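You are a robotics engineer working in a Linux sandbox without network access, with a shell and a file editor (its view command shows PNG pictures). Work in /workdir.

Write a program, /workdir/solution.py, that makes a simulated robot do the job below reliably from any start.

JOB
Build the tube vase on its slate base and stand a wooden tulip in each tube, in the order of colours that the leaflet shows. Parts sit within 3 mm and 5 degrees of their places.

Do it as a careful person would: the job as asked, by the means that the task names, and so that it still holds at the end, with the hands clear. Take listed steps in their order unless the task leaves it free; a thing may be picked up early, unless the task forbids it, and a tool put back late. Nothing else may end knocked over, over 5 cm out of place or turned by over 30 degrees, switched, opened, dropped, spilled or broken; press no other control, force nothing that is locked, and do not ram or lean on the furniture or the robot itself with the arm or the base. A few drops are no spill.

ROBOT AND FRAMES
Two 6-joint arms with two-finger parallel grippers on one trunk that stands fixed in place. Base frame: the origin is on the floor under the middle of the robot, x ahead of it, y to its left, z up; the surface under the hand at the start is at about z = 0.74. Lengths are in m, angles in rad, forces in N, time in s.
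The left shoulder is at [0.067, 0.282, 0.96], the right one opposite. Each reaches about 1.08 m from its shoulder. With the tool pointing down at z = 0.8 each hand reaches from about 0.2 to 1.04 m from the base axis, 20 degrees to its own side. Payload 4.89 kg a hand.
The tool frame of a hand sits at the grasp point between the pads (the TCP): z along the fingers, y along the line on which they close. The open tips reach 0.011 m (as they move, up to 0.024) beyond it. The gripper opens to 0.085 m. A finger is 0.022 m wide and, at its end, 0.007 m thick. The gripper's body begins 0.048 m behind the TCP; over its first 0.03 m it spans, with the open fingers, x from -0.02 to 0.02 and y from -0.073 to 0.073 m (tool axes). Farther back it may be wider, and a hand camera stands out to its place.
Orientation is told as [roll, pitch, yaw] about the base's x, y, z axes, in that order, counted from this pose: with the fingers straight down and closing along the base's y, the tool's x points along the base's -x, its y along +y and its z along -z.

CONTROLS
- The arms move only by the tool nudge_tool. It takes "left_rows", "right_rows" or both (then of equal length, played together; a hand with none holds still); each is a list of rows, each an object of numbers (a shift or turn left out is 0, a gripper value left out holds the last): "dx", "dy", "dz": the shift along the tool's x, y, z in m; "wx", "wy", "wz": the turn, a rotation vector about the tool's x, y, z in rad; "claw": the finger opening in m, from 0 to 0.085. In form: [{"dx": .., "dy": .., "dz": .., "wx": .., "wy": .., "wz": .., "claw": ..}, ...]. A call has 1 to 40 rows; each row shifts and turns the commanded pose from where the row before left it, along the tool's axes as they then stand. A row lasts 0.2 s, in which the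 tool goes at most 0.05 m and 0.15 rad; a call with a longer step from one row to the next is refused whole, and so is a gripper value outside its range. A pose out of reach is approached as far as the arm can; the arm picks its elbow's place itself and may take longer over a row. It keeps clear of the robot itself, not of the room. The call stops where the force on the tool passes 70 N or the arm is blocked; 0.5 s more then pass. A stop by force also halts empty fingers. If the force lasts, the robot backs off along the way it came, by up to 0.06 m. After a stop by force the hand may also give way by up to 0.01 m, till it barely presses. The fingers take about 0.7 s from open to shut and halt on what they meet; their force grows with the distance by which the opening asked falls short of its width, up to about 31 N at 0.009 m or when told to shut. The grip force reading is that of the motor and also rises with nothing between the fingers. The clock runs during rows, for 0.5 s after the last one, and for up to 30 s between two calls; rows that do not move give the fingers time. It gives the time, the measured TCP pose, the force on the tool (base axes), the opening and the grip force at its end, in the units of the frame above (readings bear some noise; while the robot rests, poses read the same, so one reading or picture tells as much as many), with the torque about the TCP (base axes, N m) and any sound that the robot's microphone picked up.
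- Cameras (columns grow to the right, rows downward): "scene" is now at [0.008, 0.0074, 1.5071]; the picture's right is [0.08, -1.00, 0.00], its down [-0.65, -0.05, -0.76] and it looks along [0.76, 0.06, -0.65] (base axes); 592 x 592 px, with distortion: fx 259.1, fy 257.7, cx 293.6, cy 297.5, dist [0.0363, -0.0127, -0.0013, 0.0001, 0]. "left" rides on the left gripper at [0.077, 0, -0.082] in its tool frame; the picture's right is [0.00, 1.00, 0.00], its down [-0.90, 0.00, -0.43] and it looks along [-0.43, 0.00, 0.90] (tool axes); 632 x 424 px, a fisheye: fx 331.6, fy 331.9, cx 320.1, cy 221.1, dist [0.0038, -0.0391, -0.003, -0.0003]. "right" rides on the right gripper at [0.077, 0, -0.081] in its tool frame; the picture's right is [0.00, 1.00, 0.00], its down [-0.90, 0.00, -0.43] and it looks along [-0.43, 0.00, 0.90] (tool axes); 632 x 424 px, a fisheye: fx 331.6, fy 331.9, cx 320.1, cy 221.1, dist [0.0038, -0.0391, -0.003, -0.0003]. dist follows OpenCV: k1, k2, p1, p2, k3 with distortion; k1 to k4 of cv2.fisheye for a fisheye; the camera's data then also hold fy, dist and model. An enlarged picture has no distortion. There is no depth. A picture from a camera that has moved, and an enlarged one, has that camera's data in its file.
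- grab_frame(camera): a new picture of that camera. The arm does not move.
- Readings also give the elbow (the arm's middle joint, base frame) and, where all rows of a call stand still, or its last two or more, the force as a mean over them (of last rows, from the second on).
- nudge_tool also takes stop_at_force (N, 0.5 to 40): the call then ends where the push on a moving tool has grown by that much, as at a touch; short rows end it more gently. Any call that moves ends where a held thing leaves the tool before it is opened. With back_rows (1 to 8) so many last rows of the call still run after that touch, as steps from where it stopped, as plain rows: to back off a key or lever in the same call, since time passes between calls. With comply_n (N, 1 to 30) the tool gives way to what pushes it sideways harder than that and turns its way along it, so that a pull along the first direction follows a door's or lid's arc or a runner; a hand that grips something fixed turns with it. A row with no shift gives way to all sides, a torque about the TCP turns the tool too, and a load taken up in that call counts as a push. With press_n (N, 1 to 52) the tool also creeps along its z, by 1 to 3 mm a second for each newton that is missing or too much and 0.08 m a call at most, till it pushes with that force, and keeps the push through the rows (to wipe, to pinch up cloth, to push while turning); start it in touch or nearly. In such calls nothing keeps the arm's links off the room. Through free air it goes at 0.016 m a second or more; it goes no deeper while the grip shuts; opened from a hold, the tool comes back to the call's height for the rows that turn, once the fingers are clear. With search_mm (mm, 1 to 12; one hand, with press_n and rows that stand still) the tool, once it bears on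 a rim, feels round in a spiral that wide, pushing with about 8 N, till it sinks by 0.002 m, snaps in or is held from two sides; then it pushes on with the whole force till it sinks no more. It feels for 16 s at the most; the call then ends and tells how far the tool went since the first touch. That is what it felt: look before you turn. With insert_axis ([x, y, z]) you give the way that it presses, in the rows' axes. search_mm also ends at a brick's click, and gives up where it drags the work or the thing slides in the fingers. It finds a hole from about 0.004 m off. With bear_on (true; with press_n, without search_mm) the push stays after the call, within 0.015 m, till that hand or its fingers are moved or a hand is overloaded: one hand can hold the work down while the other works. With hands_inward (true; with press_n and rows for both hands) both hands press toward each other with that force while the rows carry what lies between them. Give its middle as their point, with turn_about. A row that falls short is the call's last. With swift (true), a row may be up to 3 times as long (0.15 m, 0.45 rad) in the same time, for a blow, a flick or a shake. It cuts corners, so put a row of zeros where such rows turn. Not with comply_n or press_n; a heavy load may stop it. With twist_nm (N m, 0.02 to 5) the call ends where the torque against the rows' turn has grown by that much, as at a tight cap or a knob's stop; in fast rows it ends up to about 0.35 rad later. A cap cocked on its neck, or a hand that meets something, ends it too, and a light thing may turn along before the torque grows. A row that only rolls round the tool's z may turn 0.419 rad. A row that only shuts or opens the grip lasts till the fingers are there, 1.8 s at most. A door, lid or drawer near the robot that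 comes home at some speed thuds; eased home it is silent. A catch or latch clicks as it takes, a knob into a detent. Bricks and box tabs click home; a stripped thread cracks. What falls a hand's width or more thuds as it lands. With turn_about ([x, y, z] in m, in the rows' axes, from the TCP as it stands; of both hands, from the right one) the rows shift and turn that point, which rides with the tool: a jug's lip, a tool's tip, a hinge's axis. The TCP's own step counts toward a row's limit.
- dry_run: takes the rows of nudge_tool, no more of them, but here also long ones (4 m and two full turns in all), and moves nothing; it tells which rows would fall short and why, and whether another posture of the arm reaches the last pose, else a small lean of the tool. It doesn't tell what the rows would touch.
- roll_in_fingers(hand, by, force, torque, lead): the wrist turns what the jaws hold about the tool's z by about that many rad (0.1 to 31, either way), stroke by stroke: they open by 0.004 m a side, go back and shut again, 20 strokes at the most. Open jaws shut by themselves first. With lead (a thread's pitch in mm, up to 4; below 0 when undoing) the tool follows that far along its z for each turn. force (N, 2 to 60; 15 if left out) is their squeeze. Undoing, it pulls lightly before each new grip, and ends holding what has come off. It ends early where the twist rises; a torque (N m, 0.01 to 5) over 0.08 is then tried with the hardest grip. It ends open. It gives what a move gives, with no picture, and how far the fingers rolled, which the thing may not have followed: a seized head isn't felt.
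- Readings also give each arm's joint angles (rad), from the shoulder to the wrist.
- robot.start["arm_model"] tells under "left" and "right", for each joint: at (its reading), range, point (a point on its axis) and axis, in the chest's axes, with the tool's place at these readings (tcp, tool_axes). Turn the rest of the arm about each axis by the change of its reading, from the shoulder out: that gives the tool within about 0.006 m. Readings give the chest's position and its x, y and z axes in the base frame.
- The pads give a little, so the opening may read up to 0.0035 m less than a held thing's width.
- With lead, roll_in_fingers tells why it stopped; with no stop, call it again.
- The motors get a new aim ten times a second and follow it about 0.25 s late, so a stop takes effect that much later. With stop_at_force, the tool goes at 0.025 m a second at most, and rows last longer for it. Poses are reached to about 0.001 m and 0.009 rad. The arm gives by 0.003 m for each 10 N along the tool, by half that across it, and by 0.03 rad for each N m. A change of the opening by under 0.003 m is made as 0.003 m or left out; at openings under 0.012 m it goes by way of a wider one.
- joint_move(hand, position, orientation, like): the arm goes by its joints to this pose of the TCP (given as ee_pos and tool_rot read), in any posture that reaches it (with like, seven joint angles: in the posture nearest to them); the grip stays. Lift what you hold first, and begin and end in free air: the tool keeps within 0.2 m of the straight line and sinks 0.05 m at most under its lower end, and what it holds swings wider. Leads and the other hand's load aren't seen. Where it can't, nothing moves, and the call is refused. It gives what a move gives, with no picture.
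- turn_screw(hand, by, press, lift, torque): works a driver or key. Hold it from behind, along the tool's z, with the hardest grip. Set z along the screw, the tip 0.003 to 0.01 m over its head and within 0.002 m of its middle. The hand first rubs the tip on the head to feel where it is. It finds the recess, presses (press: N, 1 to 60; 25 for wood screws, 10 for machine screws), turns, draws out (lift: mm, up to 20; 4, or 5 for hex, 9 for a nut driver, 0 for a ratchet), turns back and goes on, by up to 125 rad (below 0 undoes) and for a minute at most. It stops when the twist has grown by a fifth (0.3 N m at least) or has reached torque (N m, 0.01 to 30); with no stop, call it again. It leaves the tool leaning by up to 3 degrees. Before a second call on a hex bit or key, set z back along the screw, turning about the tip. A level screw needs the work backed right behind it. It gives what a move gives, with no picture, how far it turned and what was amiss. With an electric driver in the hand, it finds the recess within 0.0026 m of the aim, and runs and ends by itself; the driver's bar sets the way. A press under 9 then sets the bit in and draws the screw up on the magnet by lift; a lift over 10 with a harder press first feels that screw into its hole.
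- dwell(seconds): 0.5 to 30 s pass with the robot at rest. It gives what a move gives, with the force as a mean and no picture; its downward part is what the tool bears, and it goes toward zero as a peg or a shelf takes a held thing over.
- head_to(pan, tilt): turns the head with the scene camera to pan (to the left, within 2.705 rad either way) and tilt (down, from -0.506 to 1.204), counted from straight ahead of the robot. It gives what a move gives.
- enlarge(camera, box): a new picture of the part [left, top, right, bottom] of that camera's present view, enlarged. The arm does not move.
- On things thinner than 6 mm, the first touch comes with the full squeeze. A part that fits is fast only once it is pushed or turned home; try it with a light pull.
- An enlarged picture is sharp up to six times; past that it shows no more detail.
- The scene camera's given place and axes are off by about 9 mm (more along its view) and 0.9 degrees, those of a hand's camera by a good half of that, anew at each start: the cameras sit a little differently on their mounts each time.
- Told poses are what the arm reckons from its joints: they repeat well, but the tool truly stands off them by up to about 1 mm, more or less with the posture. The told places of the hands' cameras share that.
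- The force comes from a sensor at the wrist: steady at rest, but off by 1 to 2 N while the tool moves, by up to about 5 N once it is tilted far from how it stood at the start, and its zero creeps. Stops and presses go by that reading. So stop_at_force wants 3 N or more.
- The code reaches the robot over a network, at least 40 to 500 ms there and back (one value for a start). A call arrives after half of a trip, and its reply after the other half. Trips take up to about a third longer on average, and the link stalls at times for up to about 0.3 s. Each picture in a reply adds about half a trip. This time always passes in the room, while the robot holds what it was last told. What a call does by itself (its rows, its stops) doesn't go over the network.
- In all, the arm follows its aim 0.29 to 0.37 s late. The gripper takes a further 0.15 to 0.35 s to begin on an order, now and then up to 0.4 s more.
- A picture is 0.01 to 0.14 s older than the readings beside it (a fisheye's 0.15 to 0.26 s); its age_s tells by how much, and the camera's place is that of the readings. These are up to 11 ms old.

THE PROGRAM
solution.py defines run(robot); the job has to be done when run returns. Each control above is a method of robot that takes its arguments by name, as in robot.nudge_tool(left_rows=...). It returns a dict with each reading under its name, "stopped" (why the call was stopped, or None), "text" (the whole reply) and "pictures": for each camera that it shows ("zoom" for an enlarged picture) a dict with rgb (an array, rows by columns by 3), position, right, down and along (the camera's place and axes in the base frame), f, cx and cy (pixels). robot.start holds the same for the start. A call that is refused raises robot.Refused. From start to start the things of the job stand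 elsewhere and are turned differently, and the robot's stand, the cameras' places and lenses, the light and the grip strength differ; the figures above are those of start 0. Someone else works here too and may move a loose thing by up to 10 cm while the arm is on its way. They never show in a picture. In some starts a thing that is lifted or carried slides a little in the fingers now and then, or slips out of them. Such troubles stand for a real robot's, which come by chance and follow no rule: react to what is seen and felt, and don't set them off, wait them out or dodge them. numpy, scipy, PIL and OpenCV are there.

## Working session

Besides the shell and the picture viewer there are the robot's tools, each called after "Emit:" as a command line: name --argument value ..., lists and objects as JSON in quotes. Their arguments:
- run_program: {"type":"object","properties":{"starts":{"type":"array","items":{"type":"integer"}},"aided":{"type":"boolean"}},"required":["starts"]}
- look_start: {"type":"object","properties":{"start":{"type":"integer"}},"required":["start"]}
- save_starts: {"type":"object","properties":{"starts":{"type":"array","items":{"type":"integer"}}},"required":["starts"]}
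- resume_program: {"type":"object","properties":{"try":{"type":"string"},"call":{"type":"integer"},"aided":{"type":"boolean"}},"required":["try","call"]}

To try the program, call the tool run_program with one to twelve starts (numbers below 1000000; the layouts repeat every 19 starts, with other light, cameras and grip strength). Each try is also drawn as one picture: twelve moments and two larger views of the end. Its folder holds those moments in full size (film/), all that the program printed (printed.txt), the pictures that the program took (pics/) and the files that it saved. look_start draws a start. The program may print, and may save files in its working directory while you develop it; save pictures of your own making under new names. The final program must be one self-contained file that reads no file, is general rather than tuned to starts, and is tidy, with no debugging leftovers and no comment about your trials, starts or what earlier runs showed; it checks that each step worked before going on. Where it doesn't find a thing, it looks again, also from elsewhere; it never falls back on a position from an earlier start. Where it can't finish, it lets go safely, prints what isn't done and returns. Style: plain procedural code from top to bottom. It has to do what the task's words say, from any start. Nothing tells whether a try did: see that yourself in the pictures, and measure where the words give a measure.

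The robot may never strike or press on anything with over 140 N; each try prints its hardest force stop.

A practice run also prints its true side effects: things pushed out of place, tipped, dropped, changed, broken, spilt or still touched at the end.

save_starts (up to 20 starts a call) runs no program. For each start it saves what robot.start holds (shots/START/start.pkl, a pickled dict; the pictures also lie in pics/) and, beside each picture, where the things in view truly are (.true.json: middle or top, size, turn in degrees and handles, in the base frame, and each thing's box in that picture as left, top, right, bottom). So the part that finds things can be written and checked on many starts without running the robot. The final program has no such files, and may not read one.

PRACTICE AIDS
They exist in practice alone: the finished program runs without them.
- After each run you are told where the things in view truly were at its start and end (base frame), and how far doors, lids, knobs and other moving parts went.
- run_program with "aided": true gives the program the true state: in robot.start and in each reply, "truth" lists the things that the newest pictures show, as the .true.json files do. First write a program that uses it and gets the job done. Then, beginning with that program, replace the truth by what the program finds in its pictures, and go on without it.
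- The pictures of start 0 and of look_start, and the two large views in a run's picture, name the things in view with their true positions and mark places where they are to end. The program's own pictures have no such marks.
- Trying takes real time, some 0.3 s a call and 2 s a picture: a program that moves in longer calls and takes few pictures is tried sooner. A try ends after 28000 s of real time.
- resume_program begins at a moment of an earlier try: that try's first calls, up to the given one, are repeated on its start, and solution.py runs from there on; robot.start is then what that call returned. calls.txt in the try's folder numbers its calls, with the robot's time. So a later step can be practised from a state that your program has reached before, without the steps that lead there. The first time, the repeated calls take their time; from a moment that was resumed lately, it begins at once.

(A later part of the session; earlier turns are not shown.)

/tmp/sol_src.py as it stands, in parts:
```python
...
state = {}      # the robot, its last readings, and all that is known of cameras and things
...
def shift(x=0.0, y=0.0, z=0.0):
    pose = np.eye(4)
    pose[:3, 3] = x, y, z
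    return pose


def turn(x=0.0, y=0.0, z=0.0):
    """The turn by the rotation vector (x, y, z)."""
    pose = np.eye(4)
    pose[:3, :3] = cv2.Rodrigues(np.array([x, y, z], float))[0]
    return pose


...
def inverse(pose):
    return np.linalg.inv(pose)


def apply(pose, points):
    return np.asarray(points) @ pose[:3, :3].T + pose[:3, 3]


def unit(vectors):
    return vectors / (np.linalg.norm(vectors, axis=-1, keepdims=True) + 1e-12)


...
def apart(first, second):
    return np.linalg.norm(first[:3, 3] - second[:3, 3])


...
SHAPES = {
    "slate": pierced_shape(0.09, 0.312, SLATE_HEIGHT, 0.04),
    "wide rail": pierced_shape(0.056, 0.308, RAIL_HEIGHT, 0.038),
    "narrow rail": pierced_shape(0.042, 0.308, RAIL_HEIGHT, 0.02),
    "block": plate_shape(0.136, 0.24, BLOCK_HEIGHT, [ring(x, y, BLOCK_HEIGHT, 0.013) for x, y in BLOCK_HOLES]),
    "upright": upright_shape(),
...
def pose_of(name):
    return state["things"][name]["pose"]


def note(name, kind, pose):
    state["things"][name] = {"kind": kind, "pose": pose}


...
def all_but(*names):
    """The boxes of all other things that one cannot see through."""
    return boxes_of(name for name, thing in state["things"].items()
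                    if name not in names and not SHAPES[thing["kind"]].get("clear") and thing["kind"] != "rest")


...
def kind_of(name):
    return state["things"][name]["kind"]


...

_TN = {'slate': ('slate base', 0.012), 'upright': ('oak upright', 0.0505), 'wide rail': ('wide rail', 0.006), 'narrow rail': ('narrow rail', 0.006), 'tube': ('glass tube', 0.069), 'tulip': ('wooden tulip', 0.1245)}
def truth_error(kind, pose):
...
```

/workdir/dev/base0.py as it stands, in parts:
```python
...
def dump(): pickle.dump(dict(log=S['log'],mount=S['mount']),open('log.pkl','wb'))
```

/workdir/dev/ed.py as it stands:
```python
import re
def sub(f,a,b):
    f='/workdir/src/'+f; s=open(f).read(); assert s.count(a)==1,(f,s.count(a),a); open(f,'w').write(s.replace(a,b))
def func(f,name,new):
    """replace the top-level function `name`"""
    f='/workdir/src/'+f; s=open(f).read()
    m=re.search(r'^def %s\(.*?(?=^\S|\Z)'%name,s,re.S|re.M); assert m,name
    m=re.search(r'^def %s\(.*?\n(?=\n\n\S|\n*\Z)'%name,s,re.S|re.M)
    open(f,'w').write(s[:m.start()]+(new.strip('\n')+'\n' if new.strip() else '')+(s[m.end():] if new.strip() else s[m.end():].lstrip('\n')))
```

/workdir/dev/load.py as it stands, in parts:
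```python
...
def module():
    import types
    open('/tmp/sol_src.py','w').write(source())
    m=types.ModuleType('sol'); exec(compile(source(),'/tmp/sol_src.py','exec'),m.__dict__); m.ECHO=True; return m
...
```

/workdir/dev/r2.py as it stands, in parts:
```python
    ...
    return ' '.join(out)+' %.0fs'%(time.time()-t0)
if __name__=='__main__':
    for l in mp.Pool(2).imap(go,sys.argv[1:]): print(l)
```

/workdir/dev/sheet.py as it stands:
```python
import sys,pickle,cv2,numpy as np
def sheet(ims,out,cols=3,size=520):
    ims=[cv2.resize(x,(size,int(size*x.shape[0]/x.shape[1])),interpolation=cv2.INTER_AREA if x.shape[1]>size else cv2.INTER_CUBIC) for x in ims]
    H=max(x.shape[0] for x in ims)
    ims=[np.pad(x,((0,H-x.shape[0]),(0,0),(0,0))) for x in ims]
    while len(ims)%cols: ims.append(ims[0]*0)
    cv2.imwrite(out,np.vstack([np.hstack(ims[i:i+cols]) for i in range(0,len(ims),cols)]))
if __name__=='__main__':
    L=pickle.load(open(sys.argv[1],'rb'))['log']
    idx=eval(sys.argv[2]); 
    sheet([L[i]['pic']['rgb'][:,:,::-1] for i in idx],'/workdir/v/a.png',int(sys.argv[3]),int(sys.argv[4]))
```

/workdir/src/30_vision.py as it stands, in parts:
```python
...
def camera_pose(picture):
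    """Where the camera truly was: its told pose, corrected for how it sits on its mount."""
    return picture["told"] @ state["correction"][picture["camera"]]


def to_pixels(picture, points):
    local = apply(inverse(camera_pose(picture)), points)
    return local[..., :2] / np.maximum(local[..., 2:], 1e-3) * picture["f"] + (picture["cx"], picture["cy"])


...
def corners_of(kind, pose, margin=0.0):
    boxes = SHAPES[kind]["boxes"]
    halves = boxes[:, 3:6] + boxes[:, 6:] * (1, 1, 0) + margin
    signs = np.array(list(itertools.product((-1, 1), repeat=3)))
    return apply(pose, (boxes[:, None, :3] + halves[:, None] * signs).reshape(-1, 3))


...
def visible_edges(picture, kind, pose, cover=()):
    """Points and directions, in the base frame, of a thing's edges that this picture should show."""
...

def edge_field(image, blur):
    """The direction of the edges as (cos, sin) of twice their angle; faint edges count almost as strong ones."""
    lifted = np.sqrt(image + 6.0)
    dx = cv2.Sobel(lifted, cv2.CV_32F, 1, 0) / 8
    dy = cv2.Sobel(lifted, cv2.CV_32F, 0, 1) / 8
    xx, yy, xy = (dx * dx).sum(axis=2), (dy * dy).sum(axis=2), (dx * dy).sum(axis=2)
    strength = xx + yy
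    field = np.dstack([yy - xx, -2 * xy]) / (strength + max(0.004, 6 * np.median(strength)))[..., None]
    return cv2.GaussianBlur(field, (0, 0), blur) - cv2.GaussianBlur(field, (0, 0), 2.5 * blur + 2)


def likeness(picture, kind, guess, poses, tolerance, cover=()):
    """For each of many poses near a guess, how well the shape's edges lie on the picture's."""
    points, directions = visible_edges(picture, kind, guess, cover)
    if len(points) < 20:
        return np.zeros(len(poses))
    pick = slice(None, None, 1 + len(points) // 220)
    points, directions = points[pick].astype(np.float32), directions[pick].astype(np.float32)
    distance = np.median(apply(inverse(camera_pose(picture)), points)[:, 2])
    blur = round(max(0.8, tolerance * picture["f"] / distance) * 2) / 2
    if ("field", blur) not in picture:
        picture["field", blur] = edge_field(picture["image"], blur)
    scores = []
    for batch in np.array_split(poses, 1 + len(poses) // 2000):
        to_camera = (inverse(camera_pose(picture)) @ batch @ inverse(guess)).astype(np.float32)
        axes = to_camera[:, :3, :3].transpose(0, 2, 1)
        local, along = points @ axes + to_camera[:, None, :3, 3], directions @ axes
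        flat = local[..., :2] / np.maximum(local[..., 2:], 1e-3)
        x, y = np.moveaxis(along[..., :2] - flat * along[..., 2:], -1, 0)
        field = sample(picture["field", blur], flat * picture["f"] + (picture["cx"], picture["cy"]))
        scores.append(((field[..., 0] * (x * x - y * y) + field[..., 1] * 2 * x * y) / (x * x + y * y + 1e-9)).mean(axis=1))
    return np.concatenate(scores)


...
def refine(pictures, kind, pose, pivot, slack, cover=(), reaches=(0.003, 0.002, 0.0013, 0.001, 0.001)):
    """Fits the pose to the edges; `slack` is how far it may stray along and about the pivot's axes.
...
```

```bash
cd /workdir && grep -h -n -E "TROUBLE|TRUTH|left the tool|SKIP" runs/0{08,09,10,11,12}_*/log.txt /dev/null | cut -c1-330; echo; grep -E " hold | gap | plan |TROUBLE" runs/012_start0/log.txt | cut -c1-170 | head -70
```

```text
45:   #132 t=215 stopped in row 4 (left hand): the held thing left the tool; the commanded pose is now the measured one
58:<run_path>.Trouble: the left hand was stopped: stopped in row 4 (left hand): the held thing left the tool; the commanded pose is now the measured one
39:#101 TROUBLE the second upright cannot be brought to its place as it is held E(18.6 -4.1 -3.8 tilt 1)
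41:#113 TRUTH (([0.733 -0.255 0.822] -90 0) ([0.828 0.116 0.814] -99 0)) was [0.7321 -0.335 0.8231]
24:#78 TROUBLE the second upright cannot be brought to its place as it is held E(9.9 2.1 -8.5 tilt 0)
25:#90 TRUTH (([0.728 -0.266 0.822] -91 0) ([0.789 0.117 0.82] -85 13)) was [0.7266 -0.3456 0.8237]
26:#90 SKIPPED second upright
80:#176 TROUBLE the narrow rail is no longer where it was E(89.3 8.5 45.2 tilt 0)
82:#188 TRUTH (([0.668 0.026 0.746] -78 0)) was [0.7615 0.0072 0.7448]
134:   #286 t=498 stopped in row 5 (right hand): the held thing left the tool; the commanded pose is now the measured one
135:#286 TROUBLE the right hand was stopped: stopped in row 5 (right hand): the held thing left the tool; the commanded pose is now the measured one E(71.6 -0.6 71.5 tilt 31)
136:#298 TRUTH (([0.802 0.095 0.827] -163 0) ([0.567 -0.292 0.809] -15 0) ([0.808 0.047 0.827] 39 0) ([1.011 -0.11 0.809] 21 0) ([0.846 -0.295 0.779] -126 65)) was [0.9091 -0.311 0.8095]
137:#298 SKIPPED tube 3
239:#473 TROUBLE the tulip 4 does not go down to its seat E(108.9 -17.8 -3.5 tilt 1)
241:#485 TRUTH (([0.706 0.318 0.77] -88 90) ([0.709 0.218 0.77] -88 90) ([0.703 0.418 0.77] -88 90) ([1.055 -0.127 0.752] 61 88) ([0.813 -0.097 0.882] -5 4)) was [0.7048 0.2696 0.7693]
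242:#485 SKIPPED tulip 4
203:#413 TROUBLE the fingers are 15 mm apart, and the tulip 4 is 10 mm across E(69.6 -7.2 -26.1 tilt 9)
204:#425 TRUTH (([0.747 0.307 0.77] -94 90) ([0.739 0.208 0.77] -94 90) ([0.754 0.407 0.77] -94 90) ([0.73 -0.016 0.858] -118 71) ([0.791 -0.101 0.881] -81 9)) was [0.7396 0.2579 0.7697]
205:#425 SKIPPED tulip 4
267:#498 TROUBLE the tulip 3 does not go down to its seat E(108.9 -2.2 -5.7 tilt 3)
271:#510 TRUTH (([0.746 0.307 0.77] -94 90) ([0.739 0.208 0.77] -94 90) ([0.971 -0.183 0.75] 45 87) ([0.738 0.005 0.859] -129 72) ([0.785 -0.102 0.881] -80 9)) was [0.75 0.4076 0.7703]
272:#510 SKIPPED tulip 3
303:#569 TROUBLE the fingers are 15 mm apart, and the tulip 1 is 11 mm across E(86.6 -21.7 1.0 tilt 4)
304:#581 TRUTH (([0.816 0.077 0.886] -112 4) ([0.816 0.034 0.886] -83 4) ([0.971 -0.183 0.75] 45 87) ([0.738 0.005 0.859] -129 72) ([0.785 -0.102 0.881] -80 9)) was [0.7425 0.3075 0.7704]
305:#581 SKIPPED tulip 1
20:#64 TROUBLE the first upright is no longer where it was E(-4.7 54.6 102.6 tilt 0)
21:#76 TRUTH (([0.756 -0.184 0.822] -89 0) ([0.758 -0.264 0.822] -89 0)) was [0.7516 -0.1305 0.8222]

#61 plan 0.02545 (second upright right) ([0.0013 -0.4998 0] 0.002424)
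#74 gap 0.0121 30.3 [-0.1 -1.3 -0.9]
#79 hold second upright [-0.422 1.435 1.057 0.7781 3.198 -2.17] 0.9107 [0.8639 0.7513] E(-0.9 -0.0 1.5 tilt 0) E(-1.6 1.4 2.5 tilt 0)
#84 hold second upright [0.8411 -0.3187 -0.9654 -0.4622 -0.0456 -0.7844] 0.9434 [1.005 0.874] E(-1.4 1.5 1.7 tilt 0) E(-0.5 1.3 0.8 tilt 0)
#91 hold second upright [-0.2246 -0.0386 0.0507 -0.145 -4.105 0.0948] 0.9688 [0.9475 0.8239] E(-0.2 1.8 1.4 tilt 0) E(-0.3 1.7 1.5 tilt 0)
#94 plan 0.0102 (first upright right) ([0.0018 -0.5003 0] 0.003739)
#108 gap 0.0121 31 [0.7 -1.8 -0.3]
#113 hold first upright [1.168 1.337 -6.036 0.7158 -14.24 -1.721] 0.8993 [0.6254 0.8464] E(-1.0 0.4 6.8 tilt 1) E(0.5 1.9 0.7 tilt 1)
#118 hold first upright [-1.273 -0.2411 -6.354 -2.734 -14.46 -0.9079] 0.936 [0.7581 0.8681] E(0.2 2.0 7.6 tilt 1) E(-0.5 1.6 1.3 tilt 1)
#125 hold first upright [0.2233 -0.1585 -0.0998 -0.3006 -7.253 0.139] 0.9372 [1.024 0.8902] E(-0.7 1.1 0.9 tilt 0) E(-0.2 1.0 0.8 tilt 0)
#129 hold first upright [-0.0693 0.5384 1.167 -0.5386 23.4 -1.034] 0.9381 [0.9909 0.8621] E(0.6 1.3 -0.7 tilt 1) E(-0.5 1.7 0.5 tilt 1)
#132 plan 0.7442 (wide rail left) ([-0.1962 -0.0386 0] -1.377)
#146 gap 0.0561 30.6 [0.5 -0.4 0.4]
#153 hold wide rail [-0.1036 0.3969 0.0361 -4.255 -0.2465 1.887] 0.8316 [0.7381 0.6418] E(-0.3 1.8 0.5 tilt 0) E(-0.0 1.9 0.5 tilt 0)
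#156 hold wide rail [0.2693 0.1026 0.2102 -3.968 -2.349 1.751] 0.8171 [0.8276 0.7196] E(0.0 2.0 0.8 tilt 0) E(0.1 1.7 1.0 tilt 0)
#163 hold wide rail [-0.0375 -0.2057 -0.5786 -0.3826 3.02 0.5571] 0.8386 [0.8958 0.779] E(-0.2 1.8 0.7 tilt 0) E(-0.4 1.8 0.2 tilt 0)
#166 plan 0.5485 (narrow rail left) ([-0.1999 0.0046 0] -1.594)
#180 gap 0.042 30.2 [-0.4 -0.6 0.4]
#187 hold narrow rail [0.4284 0.6293 -0.1436 -3.148 -0.2082 3.362] 0.8302 [0.7664 0.6664] E(-0.1 2.6 0.3 tilt 0) E(0.5 2.2 0.2 tilt 0)
#190 hold narrow rail [-0.2752 -0.3777 0.1806 -1.845 0.5471 0.4244] 0.8028 [0.7942 0.6906] E(-0.0 1.9 0.4 tilt 0) E(-0.4 2.1 0.5 tilt 0)
#197 hold narrow rail [0.2778 0.0995 -0.0689 -0.8717 1.359 -0.3854] 0.8318 [0.8066 0.7014] E(-0.6 2.4 0.3 tilt 0) E(-0.4 2.2 0.3 tilt 0)
#200 plan 0.4613 (tube 1 right) ([0 -0.7 0] 0)
#215 gap 0.0235 31 [0.9 -1.2 -0.7]
#220 hold tube 1 [1.143 0.1398 0.3478 -3.001 7.077 0.0093] 0.763 [0.3151 0.274] E(-0.6 0.6 0.2 tilt 1) E(-0.1 1.1 0.5 tilt 1)
#225 hold tube 1 [-0.6342 -0.2414 0.4929 -2.873 -3.91 -0.0024] 0.7862 [0.3503 0.3046] E(-0.1 1.7 1.2 tilt 0) E(0.0 1.2 1.7 tilt 0)
#233 hold tube 1 [-0.1883 0.2748 0.3488 0.1067 14.86 0.0016] 0.796 [0.3568 0.3102] E(-0.0 0.9 1.4 tilt 0) E(-1.0 0.3 1.7 tilt 0)
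#236 plan 0.4647 (tube 4 right) ([0.1812 -0.6761 0] 0.2618)
#250 gap 0.024 30.8 [0.4 -0.8 -1.2]
#255 hold tube 4 [-0.1027 -0.2114 1.066 -2.147 2.236 0.0009] 0.7339 [0.3671 0.3192] E(-0.8 1.3 0.3 tilt 1) E(-0.7 0.9 1.4 tilt 1)
#260 hold tube 4 [0.7515 0.5356 -0.3061 -1.836 2.973 0.0152] 0.7744 [0.3828 0.3329] E(-0.6 0.6 1.7 tilt 1) E(-0.5 1.3 1.3 tilt 1)
#268 hold tube 4 [0.208 -0.0437 0.1358 -0.1133 13.52 0.0001] 0.7553 [0.3845 0.3343] E(-0.1 2.2 1.2 tilt 0) E(-0.5 1.7 1.3 tilt 0)
#271 plan 0.4687 (tube 3 right) ([0 -0.7 0] 0)
#285 gap 0.024 30.6 [0.4 -0.7 -0.7]
#286 TROUBLE the right hand was stopped: stopped in row 5 (right hand): the held thing left the tool; the commanded pose is now the measured one E(71.6 -0.6 71.5 tilt 31)
#298 plan 0.4797 (tube 2 right) ([0.1812 -0.6761 0] 0.2618)
#311 gap 0.0235 30.9 [0.9 -0.6 -0.8]
#316 hold tube 2 [0.7758 -0.4333 0.5033 -3.217 4.576 -0.014] 0.7038 [0.3982 0.3463] E(-1.0 1.1 0.6 tilt 0) E(-0.2 1.1 1.1 tilt 0)
#321 hold tube 2 [0.3225 0.6489 0.0635 -2.155 1.267 0.0171] 0.7267 [0.3999 0.3477] E(0.3 0.7 1.1 tilt 0) E(0.0 1.2 1.2 tilt 0)
#329 hold tube 2 [0.1544 0.1616 0.1915 -0.3695 14.32 0.0049] 0.7671 [0.4162 0.3619] E(-0.2 2.0 1.2 tilt 0) E(-0.7 1.6 1.4 tilt 0)
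#332 plan 0.5614 (tube 5 right) ([-0.495 -0.495 0] -0.7854)
#346 gap 0.0231 29.9 [0.2 -1.8 -0.1]
#351 hold tube 5 [0.7169 0.0981 -0.542 -1.965 -16.08 -0.03] 0.7465 [0.4374 0.3801] E(-1.1 -0.0 1.3 tilt 2) E(-0.0 1.3 0.8 tilt 2)
#356 hold tube 5 [-0.6932 0.461 0.3174 -1.705 -3.879 0.0117] 0.773 [0.4202 0.3654] E(0.2 1.0 1.2 tilt 0) E(-0.4 0.8 1.5 tilt 0)
#364 hold tube 5 [0.0575 -0.1978 0.345 -0.4551 10.58 -0.0013] 0.7742 [0.4179 0.3493] E(-0.4 1.5 1.1 tilt 0) E(-0.6 0.9 1.5 tilt 0)
#367 plan 0.3373 (tulip 5 left) ([-0.0043 0.2205 0] 0.01979)
#381 gap 0.0161 30.9 [-0.7 -1.2 -0.9]
#387 hold tulip 5 [-0.4146 -0.9701 0.6475 -0.5746 -14.41 0.0135] 0.592 [0.2904 0.2389] E(-0.1 4.5 -3.0 tilt 6) E(-0.0 3.5 -2.3 tilt 6)
#391 hold tulip 5 [-0.4052 -0.3118 -0.8753 -0.405 -5.342 0.0099] 0.5442 [0.3271 0.2845] E(0.5 3.6 -2.3 tilt 6) E(0.3 3.2 -3.2 tilt 6)
#398 hold tulip 5 [-1.789 -1.163 -0.5885 -1.211 2.621 0.0334] 0.6534 [0.5046 0.451] E(0.7 2.6 -6.6 tilt 0) E(-1.0 1.3 -7.2 tilt 0)
#401 hold tulip 5 [1.209 0.0669 9.817 0.2884 11.52 -0.0093] 0.8125 [0.4326 0.4956] E(-0.8 1.6 -7.4 tilt 0) E(0.1 1.7 2.5 tilt 0)
#404 plan 1.016 (tulip 4 left) ([-0.0043 0.2203 0] 0.01967)
#418 gap 0.0156 31 [0 -2 -0.6]
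#424 hold tulip 4 [-0.512 -2.372 0.0395 -1.338 14.22 0.0341] 0.7811 [0.3461 0.2573] E(1.4 3.9 -6.9 tilt 1) E(0.1 1.6 -6.9 tilt 1)
#428 hold tulip 4 [0.0541 0 -2.368 0.0593 -13.88 0.0011] 0.6311 [0.3328 0.311] E(1.1 0.9 -7.3 tilt 0) E(1.5 0.8 -9.7 tilt 0)
#436 hold tulip 4 [2.042 -0.1894 -25.56 0.1655 -91.82 0.0131] 0.7941 [0.1775 0.5032] E(0.8 0.8 -9.5 tilt 1) E(5.4 -0.2 -35.1 tilt 1)
#440 hold tulip 4 [-1.105 0.5128 -8.372 0.0516 110.3 -0.026] 0.6313 [0.237 0.3466] E(2.2 0.5 -34.7 tilt 6) E(-4.8 2.2 -42.6 tilt 6)
#445 hold tulip 4 [0.4492 -0.2793 1.773 -0.0925 2.524 0.001] 0.7169 [0.3635 0.3607] E(0.5 1.3 -43.8 tilt 0) E(0.7 0.9 -42.0 tilt 0)
#449 hold tulip 4 [-0.4897 -0.03 -2.778 -0.0283 -11.56 -0.0023] 0.7125 [0.4057 0.3528] E(0.4 1.1 -41.6 tilt 0) E(0.6 1.0 -44.4 tilt 0)
#457 hold tulip 4 [-2.374 -0.0094 -1.133 -0.1312 14.24 0.0049] 0.7318 [0.1666 0.0537] E(-0.5 1.7 -43.6 tilt 1) E(-3.8 2.3 -44.7 tilt 1)
#461 hold tulip 4 [2.002 0.0355 -0.1612 0.08 -12.81 -0.0111] 0.7222 [0.3816 0.3523] E(-2.7 1.4 -45.2 tilt 0) E(0.1 1.0 -45.4 tilt 0)
#465 hold tulip 4 [-0.068 0.0932 -0.1339 0.0378 -9.03 0.0041] 0.6765 [0.3607 0.3137] E(0.1 0.9 -45.3 tilt 1) E(0.6 0.9 -45.5 tilt 1)
#472 hold tulip 4 [1.1 -0.2421 2.133 -0.5178 -22.98 -0.0069] 0.6756 [0.2871 -0.0247] E(0.2 1.7 -45.7 tilt 1) E(2.7 1.0 -43.6 tilt 1)
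#473 TROUBLE the tulip 4 does not go down to its seat E(108.9 -17.8 -3.5 tilt 1)
#485 plan 1.664 (tulip 3 left) ([0.2514 0.2282 0] 0.04821)
#498 gap 0.0161 30.5 [-0.9 -1.7 -1.6]
#504 hold tulip 3 [-0.2829 -0.8395 0.8475 -0.3278 -1.145 -0.0185] 0.5075 [0.2406 0.2092] E(1.5 4.4 -2.6 tilt 7) E(1.1 3.6 -1.8 tilt 7)
#508 hold tulip 3 [-1.339 -0.1111 0.7018 -0.1173 -4.131 0.0003] 0.5329 [0.2332 0.2027] E(1.7 3.5 -1.3 tilt 7) E(0.5 3.6 -0.6 tilt 7)
#515 hold tulip 3 [5.039 -0.9535 10.91 0.1983 38.98 -0.0543] 0.4733 [0.127 0.2283] E(-2.6 3.9 -12.3 tilt 3) E(1.2 2.2 -1.3 tilt 3)
#518 hold tulip 3 [-0.2276 -1.519 0.2369 -0.5589 4.196 -0.0336] 0.5107 [0.2623 0.2281] E(1.0 2.5 -1.5 tilt 3) E(0.5 1.0 -1.3 tilt 3)
#521 hold tulip 3 [-0.0348 -1.774 -0.0968 -1.188 8.549 -0.0125] 0.4829 [0.2364 0.2034] E(0.9 1.1 -1.5 tilt 4) E(0.4 -0.7 -1.6 tilt 4)
```

```bash
cd /workdir/dev && cat > f1.py <<'E'
from load import *
from sheet import sheet
D=pickle.load(open(f'/tmp/fall_{sys.argv[1]}.pkl','rb'))
ims=[p['rgb'][:,:,::-1].copy() for p in D['before']]+[p['rgb'][:,:,::-1].copy() for p in D['cases'][int(sys.argv[2])][1]]
print([i.shape for i in ims],[round(p['f']) for p in D['before']+D['cases'][0][1]], D['cases'][0][0])
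sheet(ims,'../v/a.png',3,640)
E
python f1.py 61 1
```

```text
[(592, 592, 3), (632, 632, 3), (632, 632, 3), (592, 592, 3), (632, 632, 3), (632, 632, 3)] [412, 215, 286, 1238, 710, 652] tube 2
```

View /workdir/v/a.png

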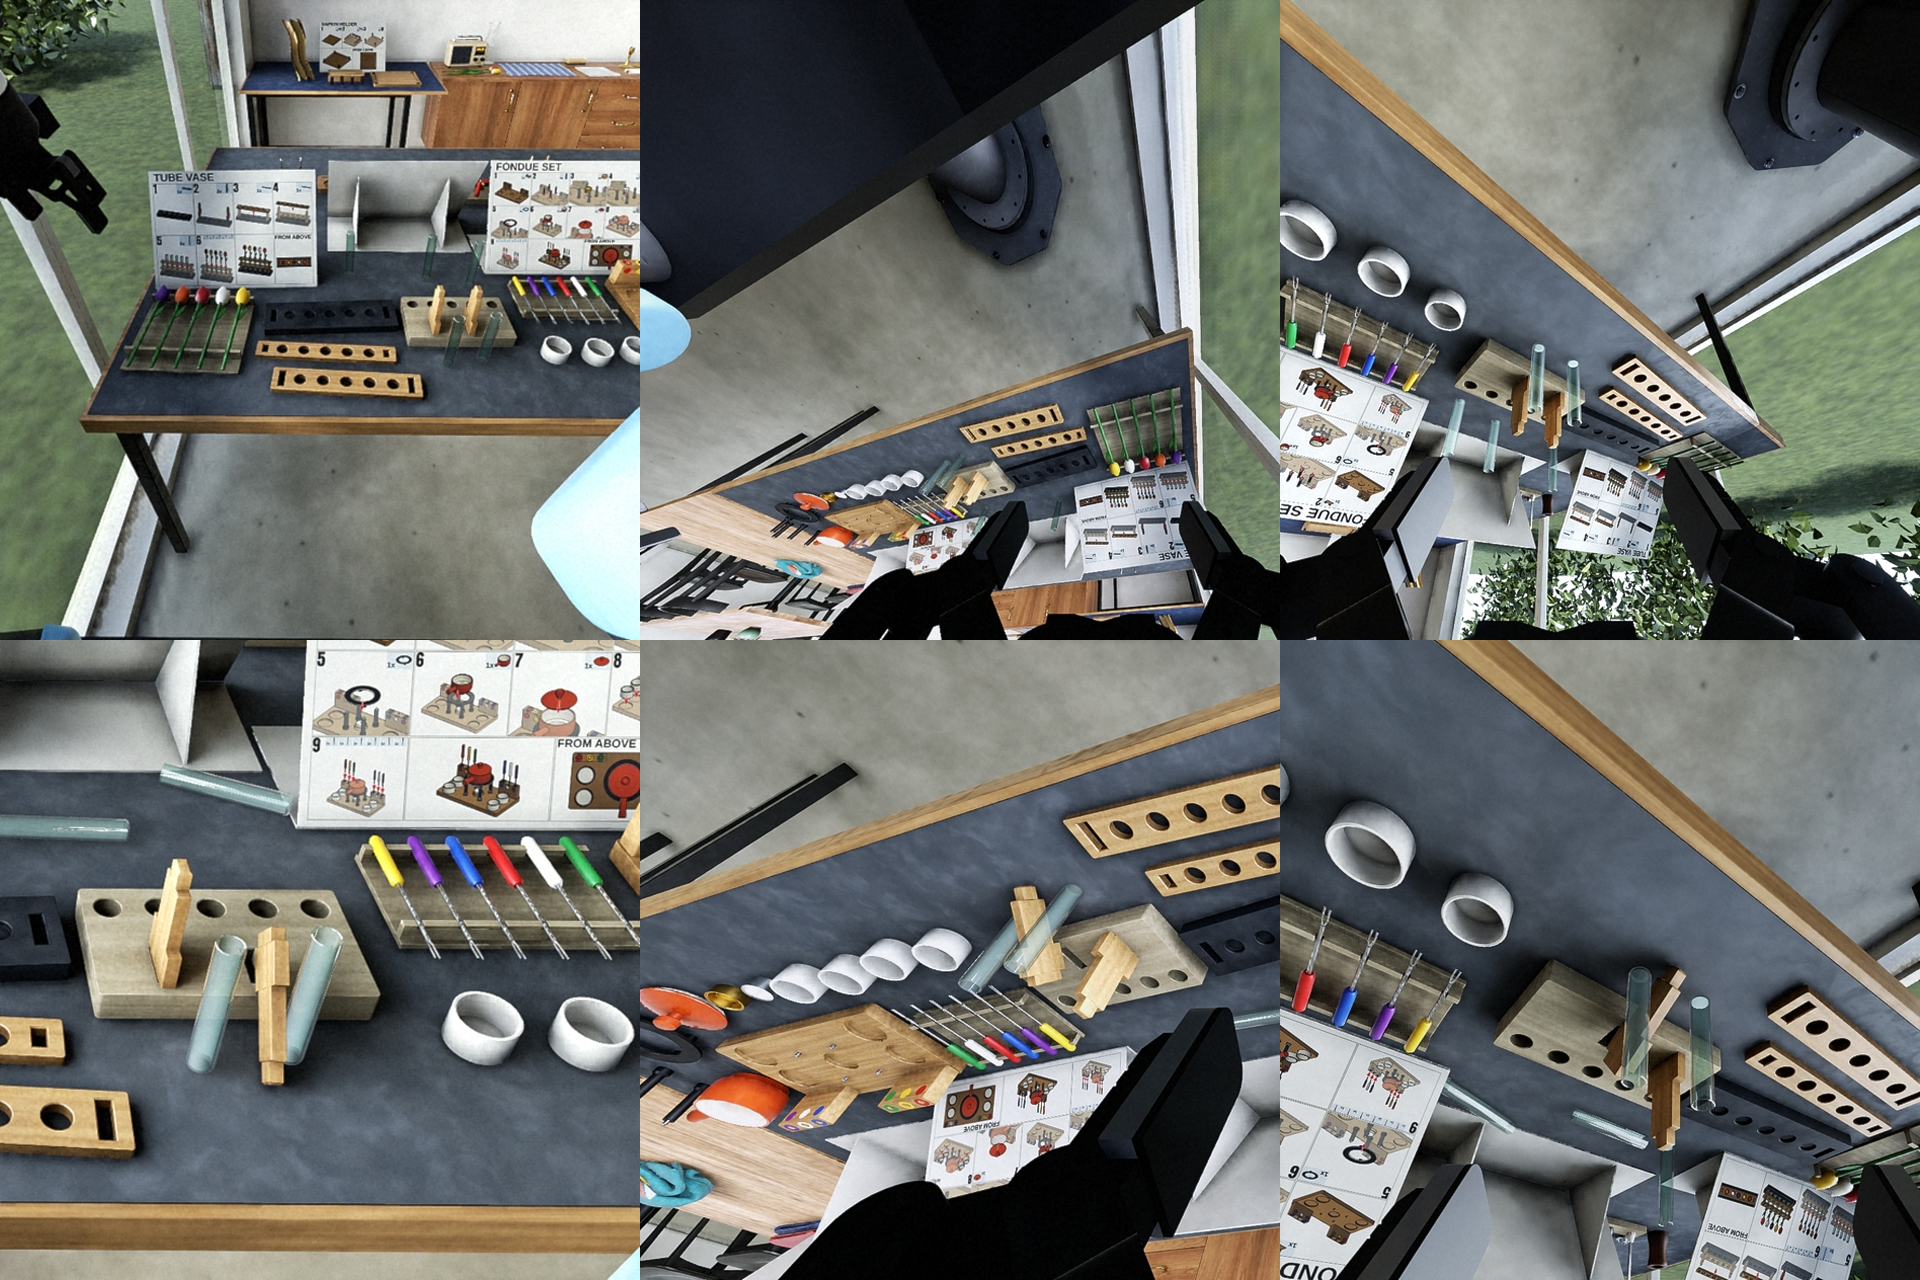

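```bash
cd /workdir/dev && cat > f2.py <<'E'
from load import *
for k in (61,62,64,65,67,68,69,70,71,73,74,75):
    D=pickle.load(open(f'/tmp/fall_{k}.pkl','rb'))
    for name,P in D['cases']:
        kind=D['snap']['things'][name]['kind']; tn={'tube':'glass tube','upright':'oak upright','tulip':'wooden tulip'}[kind]
        T=[]
        for p in P:
            for t in p['truth']:
                if t['name']==tn and not any(np.linalg.norm(np.subtract(t['centre'],u['centre']))<0.01 for u in T): T.append(t)
        h={'tube':.069,'upright':.0505,'tulip':.1245}[kind]
        known=[th['pose'][:3,3]+h*th['pose'][:3,2] for n,th in D['snap']['things'].items() if th['kind']==kind]
        was=D['snap']['things'][name]['pose']; was=was[:3,3]+h*was[:3,2]
        print(k,name,np.round(was,3),[(t['centre'],t['yaw'],t['tilt']) for t in T if min(np.linalg.norm(q-t['centre']) for q in known)>0.006])
E
python f2.py
```

```text
61 tube 2 [ 0.916 -0.391  0.809] [([1.019, -0.382, 0.752], 155.0, 90), ([0.949, -0.196, 0.752], -3.0, 90)]
61 second upright [ 0.733 -0.336  0.823] [([0.672, -0.333, 0.786], -95.0, 128)]
61 tulip 3 [0.736 0.397 0.769] [([0.72, 0.404, 0.774], -83.0, 93)]
62 tube 1 [ 0.678 -0.303  0.808] [([0.635, -0.256, 0.752], 4.0, 90)]
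62 second upright [ 0.732 -0.335  0.822] [([0.719, -0.329, 0.778], -5.0, 90)]
62 tulip 3 [0.734 0.409 0.768] [([0.713, 0.419, 0.773], 90.0, 93)]
64 tube 2 [ 0.636 -0.021  0.81 ] [([0.696, 0.06, 0.764], -15.0, 90)]
64 second upright [ 0.832 -0.286  0.824] [([0.828, -0.276, 0.778], 16.0, 90)]
64 tulip 3 [0.779 0.463 0.77 ] [([0.791, 0.472, 0.772], -101.0, 92)]
65 tube 1 [ 1.015 -0.212  0.809] [([1.044, -0.171, 0.754], -39.0, 89)]
65 second upright [ 0.714 -0.328  0.824] [([0.646, -0.375, 0.746], -92.0, 90)]
65 tulip 3 [0.748 0.403 0.771] [([0.721, 0.457, 0.753], 96.0, 89)]
67 tube 2 [ 0.892 -0.064  0.809] [([0.949, -0.061, 0.752], -85.0, 90)]
67 second upright [ 0.731 -0.335  0.823] [([0.824, -0.256, 0.778], -69.0, 90)]
67 tulip 3 [0.746 0.423 0.768] [([0.747, 0.322, 0.77], -88.0, 90), ([0.726, 0.431, 0.774], -88.0, 93)]
68 tube 2 [ 0.629 -0.331  0.809] [([0.646, -0.275, 0.752], 167.0, 90), ([0.605, -0.194, 0.764], 13.0, 90)]
68 second upright [ 0.731 -0.336  0.824] [([0.634, -0.306, 0.768], -16.0, 71)]
68 tulip 3 [0.74  0.421 0.768] [([0.72, 0.413, 0.774], 82.0, 93)]
69 tube 2 [ 0.622 -0.235  0.809] [([0.623, -0.333, 0.752], 59.0, 90)]
69 first upright [ 0.732 -0.254  0.823] [([0.752, -0.196, 0.778], 135.0, 90)]
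69 tulip 3 [0.752 0.416 0.768] [([1.039, 0.185, 0.01], -139.0, 87)]
70 tube 2 [ 0.704 -0.287  0.809] [([0.665, -0.241, 0.752], -140.0, 90)]
71 tube 2 [ 0.914 -0.029  0.809] [([1.004, -0.05, 0.752], -54.0, 90)]
71 first upright [ 0.732 -0.255  0.823] [([0.756, -0.211, 0.778], 105.0, 90)]
71 tulip 3 [0.69  0.408 0.77 ] [([0.684, 0.419, 0.774], 79.0, 92)]
73 tube 1 [ 0.9   -0.402  0.809] [([0.85, -0.441, 0.752], -58.0, 90)]
73 first upright [ 0.733 -0.256  0.824] [([0.727, -0.203, 0.778], 52.0, 90)]
75 tube 1 [ 0.74  -0.465  0.809] [([0.71, -0.546, 0.771], -45.0, 73)]
75 second upright [ 0.733 -0.336  0.823] [([0.662, -0.331, 0.783], -97.0, 124)]
75 tulip 3 [0.721 0.423 0.769] [([0.697, 0.424, 0.769], -92.0, 91)]
```

```bash
cd /workdir/dev && python - <<'E'
from ed import *
func('30_vision.py','edge_field','''
def edge_field(image, blur, weight=1.0):
    """The direction of the edges as (cos, sin) of twice their angle; faint edges count almost as strong ones."""
    lifted = np.sqrt(image + 6.0)
    dx = cv2.Sobel(lifted, cv2.CV_32F, 1, 0) / 8
    dy = cv2.Sobel(lifted, cv2.CV_32F, 0, 1) / 8
    xx, yy, xy = (dx * dx).sum(axis=2), (dy * dy).sum(axis=2), (dx * dy).sum(axis=2)
    strength = xx + yy
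    field = np.dstack([yy - xx, -2 * xy]) * (weight / (strength + max(0.004, 6 * np.median(strength))))[..., None]
    return cv2.GaussianBlur(field, (0, 0), blur) - cv2.GaussianBlur(field, (0, 0), 2.5 * blur + 2)
''')
sub('30_vision.py','edge_field(picture["image"], blur)','edge_field(picture["image"], blur, picture.get("weight", 1.0))')
func('30_vision.py','search','''
def poses_round(kind, pose, pivot, ranges, tolerance):
    """A grid of poses round `pose`; `ranges` gives its reach along and about the pivot's axes."""
    lever = np.linalg.norm(corners_of(kind, inverse(pivot) @ pose), axis=1).max()
    steps = 1.6 * tolerance * np.array([1, 1, 1, 1 / lever, 1 / lever, 1 / lever])
    axes = [np.arange(-int(r / s), int(r / s) + 1) * s for r, s in zip(ranges, steps)]
    twists = np.stack(np.meshgrid(*axes, indexing="ij"), axis=-1).reshape(-1, 6)
    moves = np.tile(np.eye(4), (len(twists), 1, 1))
    moves[:, :3, 3], moves[:, :3, :3] = twists[:, :3], Rotation.from_rotvec(twists[:, 3:]).as_matrix()
    return pivot @ moves @ inverse(pivot) @ pose


def search(pictures, kind, pose, pivot, ranges, tolerance, cover=()):
    """The pose of such a grid that suits the pictures best."""
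    poses = poses_round(kind, pose, pivot, ranges, tolerance)
    return poses[np.argmax(sum(likeness(picture, kind, pose, poses, tolerance, cover) for picture in pictures))]
''')
E
cat > ../src/57_seek.py <<'E'
# ---------------------------------------------------------------------------------------------
# Seeking a part that has been moved or has fallen
# ---------------------------------------------------------------------------------------------

def middle_of(kind, pose):
    corners = corners_of(kind, np.eye(4))
    return apply(pose, (corners.min(axis=0) + corners.max(axis=0)) / 2)


def rests_of(kind):
    """The ways in which a part can rest on a level top, with its middle over the origin."""
    standing, fallen = np.eye(4), turn(x=np.pi / 2)
    ways = {"upright": ((standing, 180, 8), (fallen, 360, 5)), "tube": ((standing, 1, 1), (fallen, 180, 5)),
            "tulip": ((fallen, 360, 3),), "block": ((standing, 360, 3),)}.get(kind, ((standing, 180, 2.5),))
    return [turn(z=np.radians(yaw)) @ shift(*-middle_of(kind, axes)[:2], -corners_of(kind, axes)[:, 2].min()) @ axes
            for axes, span, step in ways for yaw in np.arange(0, span, step)]


def unexplained(picture):
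    """A copy of the picture in which the edges of the known things and of the hands do not count."""
    weight = np.ones(picture["image"].shape[:2], np.float32)
    for name, thing in state["things"].items():
        if thing["pose"] is not None and thing["kind"] != "rest":
            points, _ = visible_edges(picture, thing["kind"], thing["pose"], all_but(name))
            distances = np.linalg.norm(points - camera_pose(picture)[:3, 3], axis=1)
            for pixel, distance in zip(to_pixels(picture, points), distances):
                cv2.circle(weight, np.round(pixel).astype(int), int(np.ceil(0.0022 * picture["f"] / distance)), 0, -1)
    return {**{key: value for key, value in picture.items() if isinstance(key, str)}, "weight": weight}


def leads_in(picture, kind, place, radius, count):
    """The likeliest resting poses of a part round a place, going by this picture alone."""
    found, bare = [], {**picture, "cover": []}
    for rest in rests_of(kind):
        guess = shift(*place) @ rest
        poses = poses_round(kind, guess, shift(*place), (radius, radius, 0, 0, 0, 0), 0.003)
        scores = likeness(bare, kind, guess, poses, 0.003)
        found.append((scores.max(), poses[scores.argmax()]))
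    leads = []
    for score, pose in sorted(found, key=lambda entry: -entry[0]):
        if all(np.linalg.norm(corners_of(kind, pose) - corners_of(kind, other), axis=1).mean() > 0.025 for other in leads):
            leads.append(pose)
    return leads[:count]


def follow_lead(pictures, eye, kind, lead):
    """Settles a lead by all pictures: the part may lie higher, and lean, in ways that look the same from that eye."""
    middle, cover = middle_of(kind, lead), all_but()
    ray, lengthwise = unit(eye - middle), lead[:3, 2 if kind in ("upright", "tube", "tulip") else 1]
    pivot, across = shift(*middle), unit(np.cross(ray, lengthwise))
    pivot[:3, :3] = np.c_[np.cross(across, ray), across, ray]
    roll = 0.0 if "profile" in SHAPES[kind] else 0.2
    pose = search(pictures, kind, shift(*0.02 * ray) @ lead, shift(*0.02 * ray) @ pivot, (0.011, 0.005, 0.045, roll, 0.6, 0.07), 0.003, cover)
    pivot = shift(*middle_of(kind, pose) - middle) @ pivot
    pose = search(pictures, kind, pose, pivot, (0.005, 0.003, 0.005, roll, 0.07, 0.04), 0.0015, cover)
    pose, share, _ = refine(pictures, kind, pose, pivot, np.array([0.005, 0.005, 0.005, 0.1, 0.05, 0.05]), cover)
    return sum(likeness(picture, kind, pose, pose[None], 0.001, cover)[0] for picture in pictures), share, pose
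E
cat > f3.py <<'E'
from load import *
import time,multiprocessing as mp
TN={'tube':('glass tube',.069),'upright':('oak upright',.0505),'tulip':('wooden tulip',.1245)}
def cases(k,m):
    D=pickle.load(open(f'/tmp/fall_{k}.pkl','rb')); m.state.update(D['snap'])
    for name,P in D['cases']:
        kind=m.kind_of(name); tn,h=TN[kind]
        for p in P: p['image']=cv2.GaussianBlur(p['rgb'].astype(np.float32),(0,0),0.7)
        T=[]
        for p in P:
            for t in p['truth']:
                if t['name']==tn and not any(np.linalg.norm(np.subtract(t['centre'],u['centre']))<0.01 for u in T): T.append(t)
        was=m.pose_of(name); m.note(name,kind,None)
        for n,th in list(m.state['things'].items()):
            if kind=='tube' and th['kind']==kind and th['pose'] is not None and k in (61,68) and min(np.linalg.norm(m.apply(th['pose'],(0,0,h))-t['centre']) for t in T)>0.01 and m.apart(th['pose'],was)<0.17: m.note(n,kind,None)
        known=[m.apply(th['pose'],(0,0,h)) for n,th in m.state['things'].items() if th['kind']==kind and th['pose'] is not None]
        T=[t for t in T if min(np.linalg.norm(q-t['centre']) for q in known)>0.006 and t['centre'][2]>0.7]
        yield name,kind,was,P,T,h
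def go(k):
    m=module(); m.ECHO=False; out=[]
    for name,kind,was,P,T,h in cases(k,m):
        if not T or kind not in sys.argv[2]: continue
        t0=time.time(); U=[m.unexplained(p) for p in P]; place=np.r_[m.middle_of(kind,was)[:2],m.state['table']+0.01]; R=[]
        for u in U:
            for i,lead in enumerate(m.leads_in(u,kind,place,0.17,3)):
                s,sh,pose=m.follow_lead(U,m.camera_pose(u)[:3,3],kind,lead)
                R.append((s,sh,u['camera'][0]+str(i),min(np.linalg.norm(m.apply(pose,(0,0,h))-t['centre']) for t in T)*1000,pose))
        R.sort(key=lambda r:-r[0])
        out.append(f'{k} {kind} {time.time()-t0:.0f}s '+' '.join('%s:%.2f/%.2f/%.0f'%(r[2],r[0],r[1],r[3]) for r in R))
        pickle.dump(R,open(f'/tmp/seek_{k}_{kind}.pkl','wb'))
    return '\n'.join(out)
if __name__=='__main__':
    cv2.setNumThreads(1)
    for l in mp.Pool(2).imap(go,eval(sys.argv[1])): print(l,flush=True)
E
OMP_NUM_THREADS=1 timeout 560 python f3.py "[61,62,64,65]" tube,upright,tulip
```

```text
61 tube 8s l0:0.46/0.33/55 l1:0.44/0.36/206 r0:0.40/0.37/264 s1:0.33/0.33/229 s0:0.32/0.36/219 r1:0.31/0.31/101 r2:0.27/0.32/74 s2:0.24/0.23/174 l2:0.24/0.25/147
61 upright 24s s2:0.39/0.41/17 r2:0.23/0.26/262 r0:0.23/0.38/223 l2:0.22/0.29/250 l1:0.20/0.30/125 l0:0.20/0.29/51 s1:0.15/0.33/129 s0:0.13/0.31/38 r1:0.12/0.30/153
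61 tulip 30s s0:0.76/0.53/1 l0:0.74/0.66/1 r2:0.44/0.38/134 s1:0.32/0.30/62 l1:0.27/0.39/7 s2:0.26/0.36/9 r0:0.25/0.43/131 r1:0.20/0.41/176 l2:0.19/0.28/169
62 tube 9s l0:0.67/0.41/4 r0:0.66/0.35/230 r1:0.56/0.42/265 l1:0.55/0.27/142 s0:0.34/0.21/31 s2:0.30/0.33/211 r2:0.23/0.22/165 l2:0.23/0.19/155 s1:0.22/0.24/111
62 upright 24s s2:0.56/0.63/2 l2:0.32/0.25/174 l1:0.29/0.31/142 r2:0.27/0.28/224 l0:0.26/0.34/100 r0:0.19/0.25/188 s0:0.15/0.29/145 r1:0.14/0.25/249 s1:0.10/0.28/189
62 tulip 30s r0:0.67/0.49/2 l0:0.66/0.60/1 s0:0.66/0.61/1 s2:0.29/0.31/149 s1:0.28/0.28/150 l1:0.27/0.29/150 l2:0.18/0.35/121 r2:0.10/0.29/58 r1:0.07/0.20/262
64 tube 9s l0:0.59/0.34/1 s1:0.57/0.34/1 s0:0.29/0.28/118 l2:0.29/0.25/185 r1:0.27/0.25/321 r2:0.26/0.25/198 l1:0.26/0.22/246 r0:0.23/0.23/181 s2:0.19/0.24/234
64 upright 22s r0:0.67/0.67/1 s1:0.67/0.66/1 s0:0.34/0.32/195 l2:0.30/0.27/206 s2:0.28/0.30/175 r2:0.28/0.35/225 l1:0.24/0.41/130 r1:0.22/0.26/194 l0:0.21/0.39/165
64 tulip 30s s0:0.63/0.62/2 l0:0.63/0.62/2 s1:0.31/0.31/154 l2:0.27/0.31/148 r1:0.27/0.27/3 s2:0.24/0.32/185 l1:0.23/0.33/218 r0:0.13/0.19/175 r2:0.07/0.21/92
65 tube 9s l0:0.41/0.37/4 s0:0.40/0.36/4 l1:0.30/0.27/131 s1:0.26/0.26/103 s2:0.25/0.24/112 r0:0.24/0.30/133 r1:0.24/0.38/203 l2:0.20/0.22/128 r2:0.14/0.27/143
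65 upright 24s r0:0.73/0.69/1 s0:0.73/0.70/1 s2:0.36/0.40/49 l0:0.28/0.30/239 r1:0.26/0.31/207 l1:0.21/0.36/77 l2:0.16/0.25/127 r2:0.15/0.28/110 s1:0.12/0.32/108
65 tulip 29s l0:0.65/0.57/2 s0:0.65/0.55/2 l2:0.33/0.39/111 l1:0.27/0.29/192 s2:0.24/0.50/247 r0:0.22/0.39/202 s1:0.20/0.34/207 r2:0.17/0.35/182 r1:0.06/0.25/187
```

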